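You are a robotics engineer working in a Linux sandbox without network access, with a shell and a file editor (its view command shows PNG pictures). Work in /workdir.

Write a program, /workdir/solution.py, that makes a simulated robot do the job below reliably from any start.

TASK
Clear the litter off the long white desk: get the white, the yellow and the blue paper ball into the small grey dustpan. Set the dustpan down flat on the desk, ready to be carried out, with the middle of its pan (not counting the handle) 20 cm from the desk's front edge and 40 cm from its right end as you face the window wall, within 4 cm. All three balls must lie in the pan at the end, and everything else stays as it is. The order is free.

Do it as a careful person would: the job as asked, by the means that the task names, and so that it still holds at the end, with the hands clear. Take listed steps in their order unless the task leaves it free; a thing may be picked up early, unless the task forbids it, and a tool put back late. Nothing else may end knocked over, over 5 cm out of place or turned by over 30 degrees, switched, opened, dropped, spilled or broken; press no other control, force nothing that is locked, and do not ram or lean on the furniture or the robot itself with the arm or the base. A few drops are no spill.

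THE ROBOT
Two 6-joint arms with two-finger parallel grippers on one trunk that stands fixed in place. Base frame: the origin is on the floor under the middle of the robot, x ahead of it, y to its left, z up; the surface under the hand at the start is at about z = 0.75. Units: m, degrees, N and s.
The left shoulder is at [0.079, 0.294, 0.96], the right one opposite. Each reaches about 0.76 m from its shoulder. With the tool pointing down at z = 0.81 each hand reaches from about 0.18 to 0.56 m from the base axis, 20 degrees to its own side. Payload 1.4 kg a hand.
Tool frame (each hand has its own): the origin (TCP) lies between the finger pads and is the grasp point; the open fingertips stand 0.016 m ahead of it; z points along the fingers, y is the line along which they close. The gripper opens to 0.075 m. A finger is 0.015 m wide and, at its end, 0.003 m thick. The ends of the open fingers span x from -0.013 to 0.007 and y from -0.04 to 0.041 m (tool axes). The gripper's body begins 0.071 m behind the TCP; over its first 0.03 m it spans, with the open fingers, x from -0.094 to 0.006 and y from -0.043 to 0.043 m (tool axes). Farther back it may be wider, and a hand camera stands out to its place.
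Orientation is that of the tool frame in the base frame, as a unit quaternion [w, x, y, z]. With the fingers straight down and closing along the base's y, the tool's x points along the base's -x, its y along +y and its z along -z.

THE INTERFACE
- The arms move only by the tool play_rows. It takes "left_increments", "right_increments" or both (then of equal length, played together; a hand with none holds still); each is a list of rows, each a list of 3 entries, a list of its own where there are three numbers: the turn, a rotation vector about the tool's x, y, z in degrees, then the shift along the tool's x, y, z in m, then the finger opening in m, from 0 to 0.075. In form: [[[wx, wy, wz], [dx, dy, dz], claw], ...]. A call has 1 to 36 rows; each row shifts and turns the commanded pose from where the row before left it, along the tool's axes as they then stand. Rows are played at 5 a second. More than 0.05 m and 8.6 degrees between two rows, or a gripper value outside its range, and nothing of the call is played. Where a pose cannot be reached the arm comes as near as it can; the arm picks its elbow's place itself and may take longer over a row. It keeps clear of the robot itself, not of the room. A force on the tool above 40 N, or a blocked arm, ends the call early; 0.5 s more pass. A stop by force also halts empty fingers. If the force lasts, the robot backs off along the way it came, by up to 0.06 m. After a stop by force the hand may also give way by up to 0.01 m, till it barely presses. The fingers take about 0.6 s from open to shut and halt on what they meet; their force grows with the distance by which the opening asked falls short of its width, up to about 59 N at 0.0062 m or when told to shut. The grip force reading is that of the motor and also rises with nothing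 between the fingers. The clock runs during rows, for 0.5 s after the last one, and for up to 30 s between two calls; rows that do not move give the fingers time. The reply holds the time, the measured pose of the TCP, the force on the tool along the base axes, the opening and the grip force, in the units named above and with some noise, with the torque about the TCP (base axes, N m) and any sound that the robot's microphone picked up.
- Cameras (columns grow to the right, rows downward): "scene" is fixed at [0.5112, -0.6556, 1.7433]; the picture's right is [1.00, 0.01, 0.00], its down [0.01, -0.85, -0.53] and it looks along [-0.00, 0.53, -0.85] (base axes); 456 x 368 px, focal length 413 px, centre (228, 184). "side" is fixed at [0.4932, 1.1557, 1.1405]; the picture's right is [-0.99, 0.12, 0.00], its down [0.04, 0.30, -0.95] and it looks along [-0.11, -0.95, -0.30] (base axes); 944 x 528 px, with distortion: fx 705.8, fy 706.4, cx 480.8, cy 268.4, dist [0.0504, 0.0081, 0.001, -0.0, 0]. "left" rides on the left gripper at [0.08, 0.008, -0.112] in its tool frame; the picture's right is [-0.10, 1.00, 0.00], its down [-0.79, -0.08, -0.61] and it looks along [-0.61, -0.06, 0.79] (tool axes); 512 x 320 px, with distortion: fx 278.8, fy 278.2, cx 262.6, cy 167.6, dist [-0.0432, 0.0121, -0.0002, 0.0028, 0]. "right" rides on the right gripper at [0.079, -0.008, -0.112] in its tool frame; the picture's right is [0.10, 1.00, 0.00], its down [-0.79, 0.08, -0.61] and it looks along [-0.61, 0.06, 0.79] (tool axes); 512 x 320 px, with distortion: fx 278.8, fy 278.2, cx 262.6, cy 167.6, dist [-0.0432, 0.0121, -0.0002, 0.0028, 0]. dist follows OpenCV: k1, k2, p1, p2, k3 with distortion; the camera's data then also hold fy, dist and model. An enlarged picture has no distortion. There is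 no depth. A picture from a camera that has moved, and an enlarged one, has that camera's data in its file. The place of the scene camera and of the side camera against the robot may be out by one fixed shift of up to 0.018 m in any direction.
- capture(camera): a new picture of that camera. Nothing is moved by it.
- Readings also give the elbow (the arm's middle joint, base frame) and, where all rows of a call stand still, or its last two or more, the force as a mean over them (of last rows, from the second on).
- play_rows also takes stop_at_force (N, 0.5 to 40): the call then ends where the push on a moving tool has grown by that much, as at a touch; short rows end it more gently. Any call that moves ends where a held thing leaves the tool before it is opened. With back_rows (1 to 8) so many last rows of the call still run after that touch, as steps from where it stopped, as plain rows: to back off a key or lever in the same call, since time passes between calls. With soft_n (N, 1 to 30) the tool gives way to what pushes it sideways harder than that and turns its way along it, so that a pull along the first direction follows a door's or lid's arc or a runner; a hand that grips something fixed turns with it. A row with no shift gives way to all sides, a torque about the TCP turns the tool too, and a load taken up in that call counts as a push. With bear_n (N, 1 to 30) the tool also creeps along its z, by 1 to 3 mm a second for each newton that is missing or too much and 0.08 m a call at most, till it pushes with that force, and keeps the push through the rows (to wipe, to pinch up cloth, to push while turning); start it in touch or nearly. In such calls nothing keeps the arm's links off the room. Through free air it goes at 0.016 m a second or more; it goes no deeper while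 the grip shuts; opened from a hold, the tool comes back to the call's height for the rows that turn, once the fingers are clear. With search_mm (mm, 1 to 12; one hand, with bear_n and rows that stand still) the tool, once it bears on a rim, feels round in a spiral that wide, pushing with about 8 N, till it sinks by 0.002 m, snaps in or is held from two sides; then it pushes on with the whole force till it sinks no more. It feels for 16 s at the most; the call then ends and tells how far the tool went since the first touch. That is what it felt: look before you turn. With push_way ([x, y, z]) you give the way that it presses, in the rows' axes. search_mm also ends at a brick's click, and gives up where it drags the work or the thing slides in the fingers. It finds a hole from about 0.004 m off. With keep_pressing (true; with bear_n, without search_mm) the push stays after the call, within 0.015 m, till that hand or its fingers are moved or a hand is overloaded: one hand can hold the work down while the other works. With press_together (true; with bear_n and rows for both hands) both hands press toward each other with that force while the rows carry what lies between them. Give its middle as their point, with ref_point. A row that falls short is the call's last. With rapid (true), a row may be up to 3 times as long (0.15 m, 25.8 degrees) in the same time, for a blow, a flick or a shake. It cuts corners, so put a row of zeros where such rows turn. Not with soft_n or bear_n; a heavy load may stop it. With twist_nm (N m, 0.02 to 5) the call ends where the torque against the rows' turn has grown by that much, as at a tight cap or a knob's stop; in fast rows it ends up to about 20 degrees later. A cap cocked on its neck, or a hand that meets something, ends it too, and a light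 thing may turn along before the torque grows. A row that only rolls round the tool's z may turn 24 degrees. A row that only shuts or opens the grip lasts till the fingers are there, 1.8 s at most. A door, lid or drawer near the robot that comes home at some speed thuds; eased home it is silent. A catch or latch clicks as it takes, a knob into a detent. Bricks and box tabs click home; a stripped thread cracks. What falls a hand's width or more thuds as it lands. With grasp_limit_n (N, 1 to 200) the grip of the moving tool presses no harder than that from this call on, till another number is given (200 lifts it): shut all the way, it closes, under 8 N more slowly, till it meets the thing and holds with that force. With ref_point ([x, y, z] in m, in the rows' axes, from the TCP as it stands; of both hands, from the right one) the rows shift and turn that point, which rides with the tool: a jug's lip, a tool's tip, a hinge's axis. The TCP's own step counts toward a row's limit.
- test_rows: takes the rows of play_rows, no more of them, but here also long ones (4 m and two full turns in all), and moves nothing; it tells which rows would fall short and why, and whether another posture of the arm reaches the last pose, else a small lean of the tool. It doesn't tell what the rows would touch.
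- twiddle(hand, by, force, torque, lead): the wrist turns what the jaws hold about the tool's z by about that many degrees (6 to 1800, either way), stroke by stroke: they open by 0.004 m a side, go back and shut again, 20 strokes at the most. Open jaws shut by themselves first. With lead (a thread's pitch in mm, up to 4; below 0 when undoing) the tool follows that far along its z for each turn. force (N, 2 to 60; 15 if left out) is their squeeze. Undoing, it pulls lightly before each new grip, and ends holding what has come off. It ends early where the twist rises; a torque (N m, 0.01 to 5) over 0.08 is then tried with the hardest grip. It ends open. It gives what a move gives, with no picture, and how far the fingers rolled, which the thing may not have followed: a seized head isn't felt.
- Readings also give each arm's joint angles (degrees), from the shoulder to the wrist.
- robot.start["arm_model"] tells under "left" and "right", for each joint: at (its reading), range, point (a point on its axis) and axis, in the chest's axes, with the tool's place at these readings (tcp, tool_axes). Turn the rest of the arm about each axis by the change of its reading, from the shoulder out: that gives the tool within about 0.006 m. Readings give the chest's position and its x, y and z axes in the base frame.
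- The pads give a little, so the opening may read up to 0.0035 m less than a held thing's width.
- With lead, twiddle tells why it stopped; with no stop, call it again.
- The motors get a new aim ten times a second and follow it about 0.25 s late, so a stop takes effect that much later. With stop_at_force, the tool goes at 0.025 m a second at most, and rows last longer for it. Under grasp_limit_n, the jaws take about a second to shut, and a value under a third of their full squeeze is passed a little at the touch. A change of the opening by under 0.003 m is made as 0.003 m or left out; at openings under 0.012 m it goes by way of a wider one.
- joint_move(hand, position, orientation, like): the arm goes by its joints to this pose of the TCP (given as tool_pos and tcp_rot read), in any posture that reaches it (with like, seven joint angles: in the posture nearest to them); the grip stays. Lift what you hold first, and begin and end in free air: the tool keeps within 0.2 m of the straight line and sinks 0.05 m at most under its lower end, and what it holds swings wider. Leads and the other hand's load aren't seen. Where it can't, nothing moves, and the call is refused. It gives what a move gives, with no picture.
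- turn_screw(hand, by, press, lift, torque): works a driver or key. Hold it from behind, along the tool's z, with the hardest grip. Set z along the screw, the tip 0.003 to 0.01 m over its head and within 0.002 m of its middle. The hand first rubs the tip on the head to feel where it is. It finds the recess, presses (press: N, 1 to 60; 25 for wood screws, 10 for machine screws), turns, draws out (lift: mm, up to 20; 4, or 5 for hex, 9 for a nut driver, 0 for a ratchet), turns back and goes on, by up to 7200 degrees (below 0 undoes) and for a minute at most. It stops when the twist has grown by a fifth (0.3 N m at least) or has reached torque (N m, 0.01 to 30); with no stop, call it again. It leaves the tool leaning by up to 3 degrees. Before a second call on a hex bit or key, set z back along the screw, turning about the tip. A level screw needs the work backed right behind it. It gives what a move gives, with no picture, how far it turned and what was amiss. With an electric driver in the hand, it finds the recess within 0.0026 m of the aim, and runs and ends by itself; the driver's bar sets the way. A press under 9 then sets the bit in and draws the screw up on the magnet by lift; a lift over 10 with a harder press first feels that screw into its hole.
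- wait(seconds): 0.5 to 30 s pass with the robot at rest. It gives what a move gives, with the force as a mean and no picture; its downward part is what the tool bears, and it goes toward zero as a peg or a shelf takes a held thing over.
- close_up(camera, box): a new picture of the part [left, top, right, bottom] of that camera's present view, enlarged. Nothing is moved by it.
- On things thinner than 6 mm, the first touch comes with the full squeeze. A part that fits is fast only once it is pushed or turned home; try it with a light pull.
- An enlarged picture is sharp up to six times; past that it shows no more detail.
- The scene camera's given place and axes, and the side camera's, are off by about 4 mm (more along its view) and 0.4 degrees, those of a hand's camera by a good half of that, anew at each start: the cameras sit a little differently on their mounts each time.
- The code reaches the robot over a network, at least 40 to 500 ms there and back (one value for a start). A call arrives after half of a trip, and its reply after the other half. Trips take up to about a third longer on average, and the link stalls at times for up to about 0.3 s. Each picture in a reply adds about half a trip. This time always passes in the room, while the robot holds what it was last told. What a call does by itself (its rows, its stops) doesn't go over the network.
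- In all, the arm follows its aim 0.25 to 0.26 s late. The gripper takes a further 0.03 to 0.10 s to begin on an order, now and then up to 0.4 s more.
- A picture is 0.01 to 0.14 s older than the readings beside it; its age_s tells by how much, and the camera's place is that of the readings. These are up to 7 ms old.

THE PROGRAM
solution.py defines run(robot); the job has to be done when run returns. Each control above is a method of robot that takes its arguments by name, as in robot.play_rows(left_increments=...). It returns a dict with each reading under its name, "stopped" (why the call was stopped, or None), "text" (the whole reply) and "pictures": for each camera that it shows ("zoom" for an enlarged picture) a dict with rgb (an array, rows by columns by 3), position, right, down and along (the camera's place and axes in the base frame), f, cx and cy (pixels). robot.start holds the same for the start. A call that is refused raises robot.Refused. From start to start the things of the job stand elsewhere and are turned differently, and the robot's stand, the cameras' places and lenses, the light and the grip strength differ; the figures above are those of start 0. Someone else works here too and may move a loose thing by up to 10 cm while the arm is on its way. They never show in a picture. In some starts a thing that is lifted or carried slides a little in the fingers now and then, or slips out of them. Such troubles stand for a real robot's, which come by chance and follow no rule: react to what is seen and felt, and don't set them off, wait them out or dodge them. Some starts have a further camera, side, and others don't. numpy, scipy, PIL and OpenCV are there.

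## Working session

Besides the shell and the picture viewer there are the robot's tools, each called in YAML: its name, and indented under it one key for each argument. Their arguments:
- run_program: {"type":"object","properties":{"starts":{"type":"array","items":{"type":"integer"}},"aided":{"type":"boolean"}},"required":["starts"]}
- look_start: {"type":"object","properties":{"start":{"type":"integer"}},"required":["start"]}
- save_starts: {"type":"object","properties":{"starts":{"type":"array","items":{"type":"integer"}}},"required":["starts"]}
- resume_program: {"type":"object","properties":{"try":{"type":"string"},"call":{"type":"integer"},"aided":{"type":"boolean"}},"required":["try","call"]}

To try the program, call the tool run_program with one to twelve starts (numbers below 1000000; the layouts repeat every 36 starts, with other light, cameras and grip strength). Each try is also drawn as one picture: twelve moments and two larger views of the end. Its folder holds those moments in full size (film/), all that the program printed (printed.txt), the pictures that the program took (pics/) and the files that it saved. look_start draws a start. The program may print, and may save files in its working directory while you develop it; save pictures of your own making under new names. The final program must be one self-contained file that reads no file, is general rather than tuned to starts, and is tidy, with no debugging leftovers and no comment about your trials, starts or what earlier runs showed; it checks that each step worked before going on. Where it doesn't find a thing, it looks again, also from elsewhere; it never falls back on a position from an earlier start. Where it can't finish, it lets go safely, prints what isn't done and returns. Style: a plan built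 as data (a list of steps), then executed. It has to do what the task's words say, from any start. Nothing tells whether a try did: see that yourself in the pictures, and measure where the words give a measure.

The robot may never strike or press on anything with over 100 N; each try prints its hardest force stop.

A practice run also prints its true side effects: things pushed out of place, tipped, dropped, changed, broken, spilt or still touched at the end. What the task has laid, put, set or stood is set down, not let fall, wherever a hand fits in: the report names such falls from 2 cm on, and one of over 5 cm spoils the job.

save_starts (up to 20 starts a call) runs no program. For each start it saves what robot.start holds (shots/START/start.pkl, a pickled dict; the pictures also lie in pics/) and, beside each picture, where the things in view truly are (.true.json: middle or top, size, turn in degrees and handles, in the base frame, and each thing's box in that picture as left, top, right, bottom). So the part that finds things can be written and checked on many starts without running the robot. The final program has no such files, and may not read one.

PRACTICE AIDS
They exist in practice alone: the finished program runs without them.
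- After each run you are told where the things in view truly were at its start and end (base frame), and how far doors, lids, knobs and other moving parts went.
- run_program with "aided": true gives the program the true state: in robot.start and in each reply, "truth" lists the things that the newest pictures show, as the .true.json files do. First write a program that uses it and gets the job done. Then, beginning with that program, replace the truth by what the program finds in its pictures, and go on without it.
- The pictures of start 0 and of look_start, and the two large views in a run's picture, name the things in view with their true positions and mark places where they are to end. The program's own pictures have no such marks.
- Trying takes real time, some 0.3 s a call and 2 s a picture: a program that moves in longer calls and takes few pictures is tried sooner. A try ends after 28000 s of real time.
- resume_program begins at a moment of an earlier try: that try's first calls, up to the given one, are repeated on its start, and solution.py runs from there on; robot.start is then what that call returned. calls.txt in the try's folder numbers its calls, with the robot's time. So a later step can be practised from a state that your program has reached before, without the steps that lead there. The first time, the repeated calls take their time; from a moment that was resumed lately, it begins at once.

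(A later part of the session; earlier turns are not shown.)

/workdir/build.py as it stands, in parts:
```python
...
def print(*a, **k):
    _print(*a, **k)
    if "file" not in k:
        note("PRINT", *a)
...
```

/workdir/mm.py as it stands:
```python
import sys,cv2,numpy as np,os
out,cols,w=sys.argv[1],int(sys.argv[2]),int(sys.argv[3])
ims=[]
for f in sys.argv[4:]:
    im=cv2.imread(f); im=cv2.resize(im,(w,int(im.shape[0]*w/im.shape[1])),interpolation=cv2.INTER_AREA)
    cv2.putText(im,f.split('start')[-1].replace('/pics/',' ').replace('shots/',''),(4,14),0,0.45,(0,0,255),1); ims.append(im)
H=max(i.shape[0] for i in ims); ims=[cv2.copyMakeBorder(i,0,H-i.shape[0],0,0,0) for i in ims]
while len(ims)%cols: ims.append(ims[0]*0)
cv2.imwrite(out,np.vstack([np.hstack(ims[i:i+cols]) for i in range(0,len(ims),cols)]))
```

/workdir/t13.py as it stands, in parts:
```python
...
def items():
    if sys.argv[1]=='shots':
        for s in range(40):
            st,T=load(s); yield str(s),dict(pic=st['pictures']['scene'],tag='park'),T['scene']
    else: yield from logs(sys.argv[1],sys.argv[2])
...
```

run_program:
  starts: [5032,5018,5014,5007,5028,18100,141421,173205,223606,244949,264575,331662]

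```text
start 5032: the program ran to its end; ended at 329 s after 176 calls; force stops 0; side effects: none; picture: runs/041_start5032/film.png
truly, at the start (base frame, m): white paper ball middle [0.532, 0.23, 0.766], turned 133.0 degrees; dustpan top [0.487, -0.176, 0.755], turned -13.0 degrees; yellow paper ball middle [0.586, 0.089, 0.766], turned -79.0 degrees; blue paper ball middle [0.7, 0.119, 0.766], turned 113.0 degrees; small dustpan middle [0.451, -0.167, 0.782], turned -13.0 degrees; long desk top top [0.57, 0.03, 0.75], turned -90.0 degrees; yellow dust cloth middle [0.565, 0.415, 0.751], its own corners [[0.461, 0.504, 0.751], [0.474, 0.317, 0.751], [0.66, 0.335, 0.758], [0.649, 0.519, 0.751]], 96% lying open; spray cleaner trigger middle [0.696, 0.377, 0.975], turned to -0.0 degrees (shut 0.0, open 20.0)
truly, at the end (base frame, m): white paper ball middle [0.462, -0.129, 0.77], turned 97.0 degrees; dustpan top [0.406, -0.153, 0.755], turned 90.0 degrees; yellow paper ball middle [0.413, -0.157, 0.77], turned -44.0 degrees; blue paper ball middle [0.347, -0.128, 0.77], turned 43.0 degrees; small dustpan middle [0.406, -0.191, 0.782], turned 90.0 degrees; long desk top top [0.57, 0.03, 0.75], turned -90.0 degrees
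truly, parts that move: spray cleaner trigger turns from 0 (shut) to 20 (open) degrees: -0 at the start, -0 to -0 on the way, -0 at the end; desk fan speed dial turns from 0 (shut) to 120 (open) degrees: 0 at the start, 0 to 0 on the way, 0 at the end; desk fan vanes turns from 0 (shut) to 180 (open) degrees: 0 at the start, 0 to 0 on the way, 0 at the end; desk lamp switch slides from 0 (shut) to 2 (open) mm: -0 at the start, -0 to -0 on the way, -0 at the end
Setback: the fingers missed the yellow ball
Setback: the fingers missed the blue ball
Setback: the fingers missed the blue ball
Done.

start 5018: the program ran to its end; ended at 189 s after 101 calls; force stops 0; side effects: none; picture: runs/041_start5018/film.png
truly, at the start (base frame, m): white paper ball middle [0.517, 0.233, 0.766], turned -109.0 degrees; dustpan top [0.61, -0.092, 0.755], turned 90.0 degrees; yellow paper ball middle [0.6, 0.138, 0.766], turned -118.0 degrees; blue paper ball middle [0.625, 0.2, 0.766], turned -95.0 degrees; small dustpan middle [0.61, -0.13, 0.782], turned 90.0 degrees; long desk top top [0.57, 0.08, 0.75], turned -90.0 degrees; yellow dust cloth middle [0.565, 0.465, 0.751], its own corners [[0.461, 0.554, 0.751], [0.474, 0.367, 0.751], [0.66, 0.385, 0.758], [0.649, 0.569, 0.751]], 96% lying open
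truly, at the end (base frame, m): white paper ball middle [0.451, -0.121, 0.769], turned -142.0 degrees; dustpan top [0.403, -0.103, 0.755], turned 91.0 degrees; yellow paper ball middle [0.385, -0.131, 0.769], turned -154.0 degrees; blue paper ball middle [0.34, -0.114, 0.769], turned -134.0 degrees; small dustpan middle [0.404, -0.141, 0.782], turned 91.0 degrees; long desk top top [0.57, 0.08, 0.75], turned -90.0 degrees
truly, parts that move: desk fan speed dial turns from 0 (shut) to 120 (open) degrees: 0 at the start, 0 to 0 on the way, 0 at the end; desk fan vanes turns from 0 (shut) to 180 (open) degrees: 0 at the start, 0 to 0 on the way, 0 at the end; desk lamp switch slides from 0 (shut) to 2 (open) mm: -0 at the start, -0 to -0 on the way, -0 at the end; spray cleaner trigger turns from 0 (shut) to 20 (open) degrees: -0 at the start, -0 to -0 on the way, -0 at the end
Done.

start 5014: the program ran to its end; ended at 182 s after 101 calls; force stops 0; side effects: none; picture: runs/041_start5014/film.png
truly, at the start (base frame, m): white paper ball middle [0.496, 0.05, 0.766], turned -55.0 degrees; dustpan top [0.481, -0.232, 0.755], turned -8.0 degrees; yellow paper ball middle [0.644, 0.005, 0.766], turned -46.0 degrees; blue paper ball middle [0.562, 0.187, 0.766], turned -31.0 degrees; small dustpan middle [0.444, -0.227, 0.782], turned -8.0 degrees; long desk top top [0.57, -0.02, 0.75], turned -90.0 degrees; yellow dust cloth middle [0.565, 0.365, 0.751], its own corners [[0.461, 0.454, 0.751], [0.474, 0.267, 0.751], [0.66, 0.285, 0.758], [0.649, 0.469, 0.751]], 96% lying open; spray cleaner trigger middle [0.696, 0.327, 0.975], turned to -0.0 degrees (shut 0.0, open 20.0)
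truly, at the end (base frame, m): white paper ball middle [0.455, -0.198, 0.77], turned -79.0 degrees; dustpan top [0.403, -0.195, 0.755], turned 90.0 degrees; yellow paper ball middle [0.329, -0.176, 0.77], turned -80.0 degrees; blue paper ball middle [0.394, -0.214, 0.769], turned -75.0 degrees; small dustpan middle [0.403, -0.233, 0.782], turned 90.0 degrees; long desk top top [0.57, -0.02, 0.75], turned -90.0 degrees; yellow dust cloth middle [0.565, 0.365, 0.751], its own corners [[0.461, 0.454, 0.751], [0.474, 0.267, 0.751], [0.66, 0.285, 0.758], [0.649, 0.469, 0.751]], 96% lying open
truly, parts that move: spray cleaner trigger turns from 0 (shut) to 20 (open) degrees: -0 at the start, -0 to -0 on the way, -0 at the end; desk fan speed dial turns from 0 (shut) to 120 (open) degrees: 0 at the start, 0 to 0 on the way, 0 at the end; desk fan vanes turns from 0 (shut) to 180 (open) degrees: 0 at the start, 0 to 0 on the way, 0 at the end; desk lamp switch slides from 0 (shut) to 2 (open) mm: -0 at the start, -0 to -0 on the way, -0 at the end; blue chest top drawer slides from 0 (shut) to 280 (open) mm: 0 at the start, 0 to 0 on the way, 0 at the end
Done.

start 5007: the program ran to its end; ended at 224 s after 136 calls; force stops 0; side effects: none; picture: runs/041_start5007/film.png
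truly, at the start (base frame, m): white paper ball middle [0.561, 0.176, 0.766], turned 179.0 degrees; dustpan top [0.601, -0.102, 0.755], turned 10.0 degrees; yellow paper ball middle [0.645, 0.101, 0.766], turned -174.0 degrees; blue paper ball middle [0.591, 0.273, 0.766], turned 10.0 degrees; small dustpan middle [0.564, -0.109, 0.782], turned 10.0 degrees; long desk top top [0.62, 0.03, 0.75], turned -90.0 degrees; yellow dust cloth middle [0.615, 0.415, 0.751], its own corners [[0.511, 0.504, 0.751], [0.524, 0.317, 0.751], [0.71, 0.335, 0.758], [0.699, 0.519, 0.751]], 96% lying open
truly, at the end (base frame, m): white paper ball middle [0.498, -0.152, 0.77], turned 155.0 degrees; dustpan top [0.445, -0.155, 0.755], turned 91.0 degrees; yellow paper ball middle [0.379, -0.131, 0.77], turned 26.0 degrees; blue paper ball middle [0.435, -0.167, 0.769], turned -40.0 degrees; small dustpan middle [0.446, -0.193, 0.782], turned 91.0 degrees; long desk top top [0.62, 0.03, 0.75], turned -90.0 degrees
truly, parts that move: desk lamp switch slides from 0 (shut) to 2 (open) mm: -0 at the start, -0 to -0 on the way, -0 at the end; desk fan speed dial turns from 0 (shut) to 120 (open) degrees: 0 at the start, 0 to 0 on the way, 0 at the end; desk fan vanes turns from 0 (shut) to 180 (open) degrees: 0 at the start, 0 to 0 on the way, 0 at the end; spray cleaner trigger turns from 0 (shut) to 20 (open) degrees: -0 at the start, -0 to -0 on the way, -0 at the end
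Setback: the fingers missed the yellow ball
Done.

start 5028: the program ran to its end; ended at 156 s after 97 calls; force stops 0; side effects: none; picture: runs/041_start5028/film.png
truly, at the start (base frame, m): white paper ball middle [0.539, 0.125, 0.766], turned 160.0 degrees; dustpan top [0.58, -0.198, 0.755], turned 85.0 degrees; yellow paper ball middle [0.642, 0.043, 0.766], turned 114.0 degrees; blue paper ball middle [0.604, 0.132, 0.766], turned -63.0 degrees; small dustpan middle [0.577, -0.236, 0.782], turned 85.0 degrees; long desk top top [0.62, 0.03, 0.75], turned -90.0 degrees; yellow dust cloth middle [0.615, 0.415, 0.751], its own corners [[0.511, 0.504, 0.751], [0.524, 0.317, 0.751], [0.71, 0.335, 0.758], [0.699, 0.519, 0.751]], 96% lying open
truly, at the end (base frame, m): white paper ball middle [0.498, -0.153, 0.77], turned 139.0 degrees; dustpan top [0.443, -0.158, 0.755], turned 91.0 degrees; yellow paper ball middle [0.381, -0.132, 0.77], turned 92.0 degrees; blue paper ball middle [0.436, -0.171, 0.769], turned -96.0 degrees; small dustpan middle [0.444, -0.196, 0.782], turned 91.0 degrees; long desk top top [0.62, 0.03, 0.75], turned -90.0 degrees
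truly, parts that move: desk fan speed dial turns from 0 (shut) to 120 (open) degrees: 0 at the start, 0 to 0 on the way, 0 at the end; desk fan vanes turns from 0 (shut) to 180 (open) degrees: 0 at the start, 0 to 0 on the way, 0 at the end; desk lamp switch slides from 0 (shut) to 2 (open) mm: -0 at the start, -0 to -0 on the way, -0 at the end; spray cleaner trigger turns from 0 (shut) to 20 (open) degrees: -0 at the start, -0 to -0 on the way, -0 at the end
Done.

start 18100: the program ran to its end; ended at 164 s after 100 calls; force stops 0; side effects: none; picture: runs/041_start18100/film.png
truly, at the start (base frame, m): white paper ball middle [0.532, 0.23, 0.766], turned 133.0 degrees; dustpan top [0.487, -0.176, 0.755], turned -13.0 degrees; yellow paper ball middle [0.586, 0.089, 0.766], turned -79.0 degrees; blue paper ball middle [0.7, 0.119, 0.766], turned 113.0 degrees; small dustpan middle [0.451, -0.167, 0.782], turned -13.0 degrees; long desk top top [0.57, 0.03, 0.75], turned -90.0 degrees; yellow dust cloth middle [0.565, 0.415, 0.751], its own corners [[0.461, 0.504, 0.751], [0.474, 0.317, 0.751], [0.66, 0.335, 0.758], [0.649, 0.519, 0.751]], 96% lying open; spray cleaner trigger middle [0.696, 0.377, 0.975], turned to -0.0 degrees (shut 0.0, open 20.0)
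truly, at the end (base frame, m): white paper ball middle [0.465, -0.141, 0.77], turned 102.0 degrees; dustpan top [0.404, -0.161, 0.755], turned 91.0 degrees; yellow paper ball middle [0.406, -0.167, 0.77], turned -86.0 degrees; blue paper ball middle [0.333, -0.117, 0.77], turned 72.0 degrees; small dustpan middle [0.404, -0.199, 0.782], turned 91.0 degrees; long desk top top [0.57, 0.03, 0.75], turned -90.0 degrees; yellow dust cloth middle [0.565, 0.415, 0.751], its own corners [[0.461, 0.504, 0.751], [0.474, 0.317, 0.751], [0.66, 0.335, 0.758], [0.649, 0.519, 0.751]], 96% lying open
truly, parts that move: spray cleaner trigger turns from 0 (shut) to 20 (open) degrees: -0 at the start, -0 to -0 on the way, -0 at the end; desk fan speed dial turns from 0 (shut) to 120 (open) degrees: 0 at the start, 0 to 0 on the way, 0 at the end; desk fan vanes turns from 0 (shut) to 180 (open) degrees: 0 at the start, 0 to 0 on the way, 0 at the end; desk lamp switch slides from 0 (shut) to 2 (open) mm: -0 at the start, -0 to -0 on the way, -0 at the end
Done.

start 141421: the program ran to its end; ended at 157 s after 99 calls; force stops 0; side effects: none; picture: runs/041_start141421/film.png
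truly, at the start (base frame, m): white paper ball middle [0.395, 0.118, 0.766], turned 49.0 degrees; dustpan top [0.61, -0.192, 0.755], turned 90.0 degrees; yellow paper ball middle [0.472, 0.031, 0.766], turned -100.0 degrees; blue paper ball middle [0.53, 0.06, 0.766], turned 178.0 degrees; small dustpan middle [0.61, -0.23, 0.782], turned 90.0 degrees; long desk top top [0.57, -0.02, 0.75], turned -90.0 degrees; yellow dust cloth middle [0.565, 0.365, 0.751], its own corners [[0.461, 0.454, 0.751], [0.474, 0.267, 0.751], [0.66, 0.285, 0.758], [0.649, 0.469, 0.751]], 96% lying open; spray cleaner trigger middle [0.696, 0.327, 0.975], turned to -0.0 degrees (shut 0.0, open 20.0)
truly, at the end (base frame, m): white paper ball middle [0.462, -0.217, 0.77], turned 18.0 degrees; dustpan top [0.395, -0.216, 0.755], turned 89.0 degrees; yellow paper ball middle [0.401, -0.224, 0.77], turned -99.0 degrees; blue paper ball middle [0.352, -0.206, 0.77], turned 133.0 degrees; small dustpan middle [0.395, -0.254, 0.782], turned 89.0 degrees; long desk top top [0.57, -0.02, 0.75], turned -90.0 degrees; yellow dust cloth middle [0.565, 0.365, 0.751], its own corners [[0.461, 0.454, 0.751], [0.474, 0.267, 0.751], [0.66, 0.285, 0.758], [0.649, 0.469, 0.751]], 96% lying open
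truly, parts that move: spray cleaner trigger turns from 0 (shut) to 20 (open) degrees: -0 at the start, -0 to -0 on the way, -0 at the end; desk fan speed dial turns from 0 (shut) to 120 (open) degrees: 0 at the start, 0 to 0 on the way, 0 at the end; desk fan vanes turns from 0 (shut) to 180 (open) degrees: 0 at the start, 0 to 0 on the way, 0 at the end; desk lamp switch slides from 0 (shut) to 2 (open) mm: -0 at the start, -0 to -0 on the way, -0 at the end; blue chest top drawer slides from 0 (shut) to 280 (open) mm: 0 at the start, 0 to 0 on the way, 0 at the end
Done.

start 173205: the program ran to its end; ended at 180 s after 98 calls; force stops 0; side effects: none; picture: runs/041_start173205/film.png
truly, at the start (base frame, m): white paper ball middle [0.453, 0.176, 0.766], turned -33.0 degrees; dustpan top [0.495, -0.189, 0.755], turned 12.0 degrees; yellow paper ball middle [0.613, 0.113, 0.766], turned -61.0 degrees; blue paper ball middle [0.545, 0.133, 0.766], turned 97.0 degrees; small dustpan middle [0.458, -0.197, 0.782], turned 12.0 degrees; long desk top top [0.57, -0.02, 0.75], turned -90.0 degrees; yellow dust cloth middle [0.565, 0.365, 0.751], its own corners [[0.461, 0.454, 0.751], [0.474, 0.267, 0.751], [0.66, 0.285, 0.758], [0.649, 0.469, 0.751]], 96% lying open; spray cleaner trigger middle [0.696, 0.327, 0.975], turned to -0.0 degrees (shut 0.0, open 20.0)
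truly, at the end (base frame, m): white paper ball middle [0.475, -0.186, 0.772], turned -29.0 degrees; dustpan top [0.4, -0.212, 0.755], turned 90.0 degrees; yellow paper ball middle [0.354, -0.195, 0.77], turned -92.0 degrees; blue paper ball middle [0.406, -0.207, 0.768], turned 53.0 degrees; small dustpan middle [0.4, -0.25, 0.782], turned 90.0 degrees; long desk top top [0.57, -0.02, 0.75], turned -90.0 degrees; yellow dust cloth middle [0.565, 0.365, 0.751], its own corners [[0.461, 0.454, 0.751], [0.474, 0.267, 0.751], [0.66, 0.285, 0.758], [0.649, 0.469, 0.751]], 96% lying open
truly, parts that move: spray cleaner trigger turns from 0 (shut) to 20 (open) degrees: -0 at the start, -0 to -0 on the way, -0 at the end; desk fan speed dial turns from 0 (shut) to 120 (open) degrees: 0 at the start, 0 to 0 on the way, 0 at the end; desk fan vanes turns from 0 (shut) to 180 (open) degrees: 0 at the start, 0 to 0 on the way, 0 at the end; desk lamp switch slides from 0 (shut) to 2 (open) mm: -0 at the start, -0 to -0 on the way, -0 at the end
Done.

start 223606: the program ran to its end; ended at 197 s after 117 calls; force stops 0; side effects: none; picture: runs/041_start223606/film.png
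truly, at the start (base frame, m): white paper ball middle [0.496, 0.05, 0.766], turned -55.0 degrees; dustpan top [0.481, -0.232, 0.755], turned -8.0 degrees; yellow paper ball middle [0.644, 0.005, 0.766], turned -46.0 degrees; blue paper ball middle [0.562, 0.187, 0.766], turned -31.0 degrees; small dustpan middle [0.444, -0.227, 0.782], turned -8.0 degrees; long desk top top [0.57, -0.02, 0.75], turned -90.0 degrees; yellow dust cloth middle [0.565, 0.365, 0.751], its own corners [[0.461, 0.454, 0.751], [0.474, 0.267, 0.751], [0.66, 0.285, 0.758], [0.649, 0.469, 0.751]], 96% lying open; spray cleaner trigger middle [0.696, 0.327, 0.975], turned to -0.0 degrees (shut 0.0, open 20.0)
truly, at the end (base frame, m): white paper ball middle [0.455, -0.211, 0.77], turned -81.0 degrees; dustpan top [0.4, -0.209, 0.755], turned 90.0 degrees; yellow paper ball middle [0.329, -0.189, 0.77], turned -78.0 degrees; blue paper ball middle [0.392, -0.222, 0.769], turned -75.0 degrees; small dustpan middle [0.4, -0.247, 0.782], turned 90.0 degrees; long desk top top [0.57, -0.02, 0.75], turned -90.0 degrees
truly, parts that move: spray cleaner trigger turns from 0 (shut) to 20 (open) degrees: -0 at the start, -0 to -0 on the way, -0 at the end; desk fan speed dial turns from 0 (shut) to 120 (open) degrees: 0 at the start, 0 to 0 on the way, 0 at the end; desk fan vanes turns from 0 (shut) to 180 (open) degrees: 0 at the start, 0 to 0 on the way, 0 at the end; desk lamp switch slides from 0 (shut) to 2 (open) mm: -0 at the start, -0 to -0 on the way, -0 at the end
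Done.

start 244949: the program ran to its end; ended at 173 s after 98 calls; force stops 0; side effects: none; picture: runs/041_start244949/film.png
truly, at the start (base frame, m): white paper ball middle [0.432, 0.196, 0.766], turned -44.0 degrees; dustpan top [0.559, -0.146, 0.755], turned 84.0 degrees; yellow paper ball middle [0.545, 0.148, 0.766], turned -14.0 degrees; blue paper ball middle [0.522, 0.276, 0.766], turned -132.0 degrees; small dustpan middle [0.555, -0.184, 0.782], turned 84.0 degrees; long desk top top [0.57, 0.03, 0.75], turned -90.0 degrees; yellow dust cloth middle [0.565, 0.415, 0.751], its own corners [[0.461, 0.504, 0.751], [0.474, 0.317, 0.751], [0.66, 0.335, 0.758], [0.649, 0.519, 0.751]], 96% lying open
truly, at the end (base frame, m): white paper ball middle [0.458, -0.174, 0.769], turned -76.0 degrees; dustpan top [0.4, -0.163, 0.755], turned 88.0 degrees; yellow paper ball middle [0.343, -0.153, 0.77], turned -47.0 degrees; blue paper ball middle [0.394, -0.185, 0.769], turned -178.0 degrees; small dustpan middle [0.399, -0.2, 0.782], turned 88.0 degrees; long desk top top [0.57, 0.03, 0.75], turned -90.0 degrees; yellow dust cloth middle [0.565, 0.415, 0.751], its own corners [[0.461, 0.504, 0.751], [0.474, 0.317, 0.751], [0.66, 0.335, 0.758], [0.649, 0.519, 0.751]], 96% lying open
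truly, parts that move: desk fan speed dial turns from 0 (shut) to 120 (open) degrees: 0 at the start, 0 to 0 on the way, 0 at the end; desk fan vanes turns from 0 (shut) to 180 (open) degrees: 0 at the start, 0 to 0 on the way, 0 at the end; desk lamp switch slides from 0 (shut) to 2 (open) mm: -0 at the start, -0 to -0 on the way, -0 at the end; spray cleaner trigger turns from 0 (shut) to 20 (open) degrees: -0 at the start, -0 to -0 on the way, -0 at the end
Done.

start 264575: the program ran to its end; ended at 158 s after 99 calls; force stops 0; side effects: none; picture: runs/041_start264575/film.png
truly, at the start (base frame, m): white paper ball middle [0.463, 0.229, 0.766], turned -46.0 degrees; dustpan top [0.61, -0.142, 0.755], turned 90.0 degrees; yellow paper ball middle [0.552, 0.122, 0.766], turned 130.0 degrees; blue paper ball middle [0.647, 0.142, 0.766], turned -22.0 degrees; small dustpan middle [0.61, -0.18, 0.782], turned 90.0 degrees; long desk top top [0.57, 0.03, 0.75], turned -90.0 degrees; yellow dust cloth middle [0.565, 0.415, 0.751], its own corners [[0.461, 0.504, 0.751], [0.474, 0.317, 0.751], [0.66, 0.335, 0.758], [0.649, 0.519, 0.751]], 96% lying open; spray cleaner trigger middle [0.696, 0.377, 0.975], turned to -0.0 degrees (shut 0.0, open 20.0)
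truly, at the end (base frame, m): white paper ball middle [0.469, -0.15, 0.77], turned -77.0 degrees; dustpan top [0.405, -0.152, 0.755], turned 89.0 degrees; yellow paper ball middle [0.411, -0.147, 0.77], turned 96.0 degrees; blue paper ball middle [0.349, -0.111, 0.77], turned -62.0 degrees; small dustpan middle [0.404, -0.19, 0.782], turned 89.0 degrees; long desk top top [0.57, 0.03, 0.75], turned -90.0 degrees; yellow dust cloth middle [0.565, 0.415, 0.751], its own corners [[0.461, 0.504, 0.751], [0.474, 0.317, 0.751], [0.66, 0.335, 0.758], [0.649, 0.519, 0.751]], 96% lying open
truly, parts that move: spray cleaner trigger turns from 0 (shut) to 20 (open) degrees: -0 at the start, -0 to -0 on the way, -0 at the end; desk fan speed dial turns from 0 (shut) to 120 (open) degrees: 0 at the start, 0 to 0 on the way, 0 at the end; desk fan vanes turns from 0 (shut) to 180 (open) degrees: 0 at the start, 0 to 0 on the way, 0 at the end; desk lamp switch slides from 0 (shut) to 2 (open) mm: -0 at the start, -0 to -0 on the way, -0 at the end
Done.

start 331662: the program ran to its end; ended at 216 s after 118 calls; force stops 0; side effects: none; picture: runs/041_start331662/film.png
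truly, at the start (base frame, m): white paper ball middle [0.532, 0.206, 0.766], turned -4.0 degrees; dustpan top [0.616, -0.077, 0.755], turned -7.0 degrees; yellow paper ball middle [0.705, 0.158, 0.766], turned -46.0 degrees; blue paper ball middle [0.619, 0.333, 0.766], turned 94.0 degrees; small dustpan middle [0.579, -0.073, 0.782], turned -7.0 degrees; long desk top top [0.62, 0.08, 0.75], turned -90.0 degrees; sponge middle [0.71, 0.31, 0.766]; yellow dust cloth middle [0.615, 0.465, 0.751], its own corners [[0.511, 0.554, 0.751], [0.524, 0.367, 0.751], [0.71, 0.385, 0.758], [0.699, 0.569, 0.751]], 96% lying open
truly, at the end (base frame, m): white paper ball middle [0.497, -0.122, 0.769], turned -37.0 degrees; dustpan top [0.442, -0.109, 0.755], turned 91.0 degrees; yellow paper ball middle [0.362, -0.091, 0.77], turned -89.0 degrees; blue paper ball middle [0.428, -0.13, 0.769], turned 41.0 degrees; small dustpan middle [0.443, -0.147, 0.782], turned 91.0 degrees; long desk top top [0.62, 0.08, 0.75], turned -90.0 degrees; yellow dust cloth middle [0.615, 0.465, 0.751], its own corners [[0.511, 0.554, 0.751], [0.524, 0.367, 0.751], [0.71, 0.385, 0.758], [0.699, 0.569, 0.751]], 96% lying open
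truly, parts that move: desk lamp switch slides from 0 (shut) to 2 (open) mm: -0 at the start, -0 to -0 on the way, -0 at the end; desk fan speed dial turns from 0 (shut) to 120 (open) degrees: 0 at the start, 0 to 0 on the way, 0 at the end; desk fan vanes turns from 0 (shut) to 180 (open) degrees: 0 at the start, 0 to 0 on the way, 0 at the end; spray cleaner trigger turns from 0 (shut) to 20 (open) degrees: -0 at the start, -0 to -0 on the way, -0 at the end
Done.
```

```bash
cd /workdir && python - <<'E'
import numpy as np
D={5032:((.57,.03),(.406,-.153),(.462,-.129),(.413,-.157),(.347,-.128)),
5018:((.57,.08),(.403,-.103),(.451,-.121),(.385,-.131),(.34,-.114)),
5014:((.57,-.02),(.403,-.195),(.455,-.198),(.329,-.176),(.394,-.214)),
5007:((.62,.03),(.445,-.155),(.498,-.152),(.379,-.131),(.435,-.167)),
5028:((.62,.03),(.443,-.158),(.498,-.153),(.381,-.132),(.436,-.171)),
18100:((.57,.03),(.404,-.161),(.465,-.141),(.406,-.167),(.333,-.117)),
141421:((.57,-.02),(.395,-.216),(.462,-.217),(.401,-.224),(.352,-.206)),
173205:((.57,-.02),(.4,-.212),(.475,-.186),(.354,-.195),(.406,-.207)),
223606:((.57,-.02),(.4,-.209),(.455,-.211),(.329,-.189),(.392,-.222)),
244949:((.57,.03),(.4,-.163),(.458,-.174),(.343,-.153),(.394,-.185)),
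264575:((.57,.03),(.405,-.152),(.469,-.15),(.411,-.147),(.349,-.111)),
331662:((.62,.08),(.442,-.109),(.497,-.122),(.362,-.091),(.428,-.13))}
for s,v in D.items():
    v=np.array(v); e=np.linalg.norm(v[1]-v[0]-[-.17,-.18]); b=np.abs(v[2:]-v[1]).max(0)
    print(s,f"{100*e:.1f} cm",b.round(3),e<.04 and b[0]<.1 and b[1]<.0715,end=' | ')
E
echo; for d in runs/041_*; do echo "$(basename $d) $(ls $d/pics | grep png | grep -v '^000' | sed -E 's/.*_(scene|left|right|zoom|side)\.png/\1/; s/scene/S/; s/left/l/; s/right/r/; s/zoom//' | tr -d '\n')"; done; cmp solution.py final_v5.py && echo "final in place"; grep -n "open(\|DBG\|truth\|import " solution.py; python mm.py pics/m6.png 4 320 $(for d in runs/041_*; do ls $d/pics/*zoom.png | tail -1; done)
```

```text
5032 0.7 cm [0.059 0.025] True | 5018 0.4 cm [0.063 0.028] True | 5014 0.6 cm [0.074 0.019] True | 5007 0.7 cm [0.066 0.024] True | 5028 1.1 cm [0.062 0.026] True | 18100 1.2 cm [0.071 0.044] True | 141421 1.7 cm [0.067 0.01 ] True | 173205 1.2 cm [0.075 0.026] True | 223606 0.9 cm [0.071 0.02 ] True | 244949 1.3 cm [0.058 0.022] True | 264575 0.5 cm [0.064 0.041] True | 331662 1.2 cm [0.08  0.021] True | 
041_start141421 SrrSllllSSllllSSllllSS
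041_start173205 SrrSllllSSllllSSllllSS
041_start18100 SrrSllllSSllllSSllllSS
041_start223606 SrrSrrSllllSSllllSSllllSS
041_start244949 SrrSllllSSllllSSllllSS
041_start264575 SrrSllllSSllllSSllllSS
041_start331662 SrrSrrSllllSSllllSSllllSS
041_start5007 SrrSrrSllllSSllllSSllllSllllSS
041_start5014 SrrSllllSSllllSSllllSS
041_start5018 SrrSllllSSllllSSllllSS
041_start5028 SrrSllllSSllllSSllllSS
041_start5032 SrrSllllSSllllSllllSSllllSllllSllllSSrrS
final in place
7:from collections import Counter, namedtuple
8:from functools import partial
9:from itertools import product
11:import cv2
12:import numpy as np
13:from scipy.optimize import least_squares
14:from scipy.spatial.transform import Rotation as Rot
```

View /workdir/pics/m6.png

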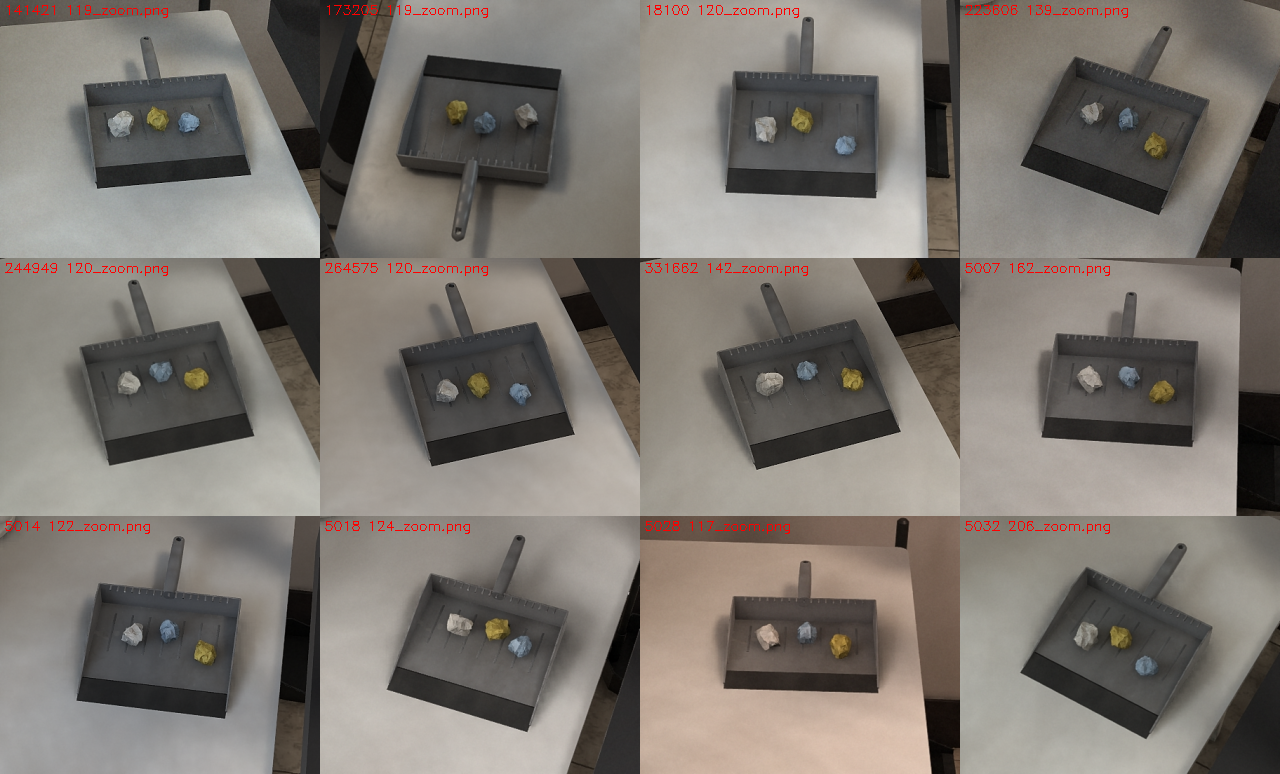

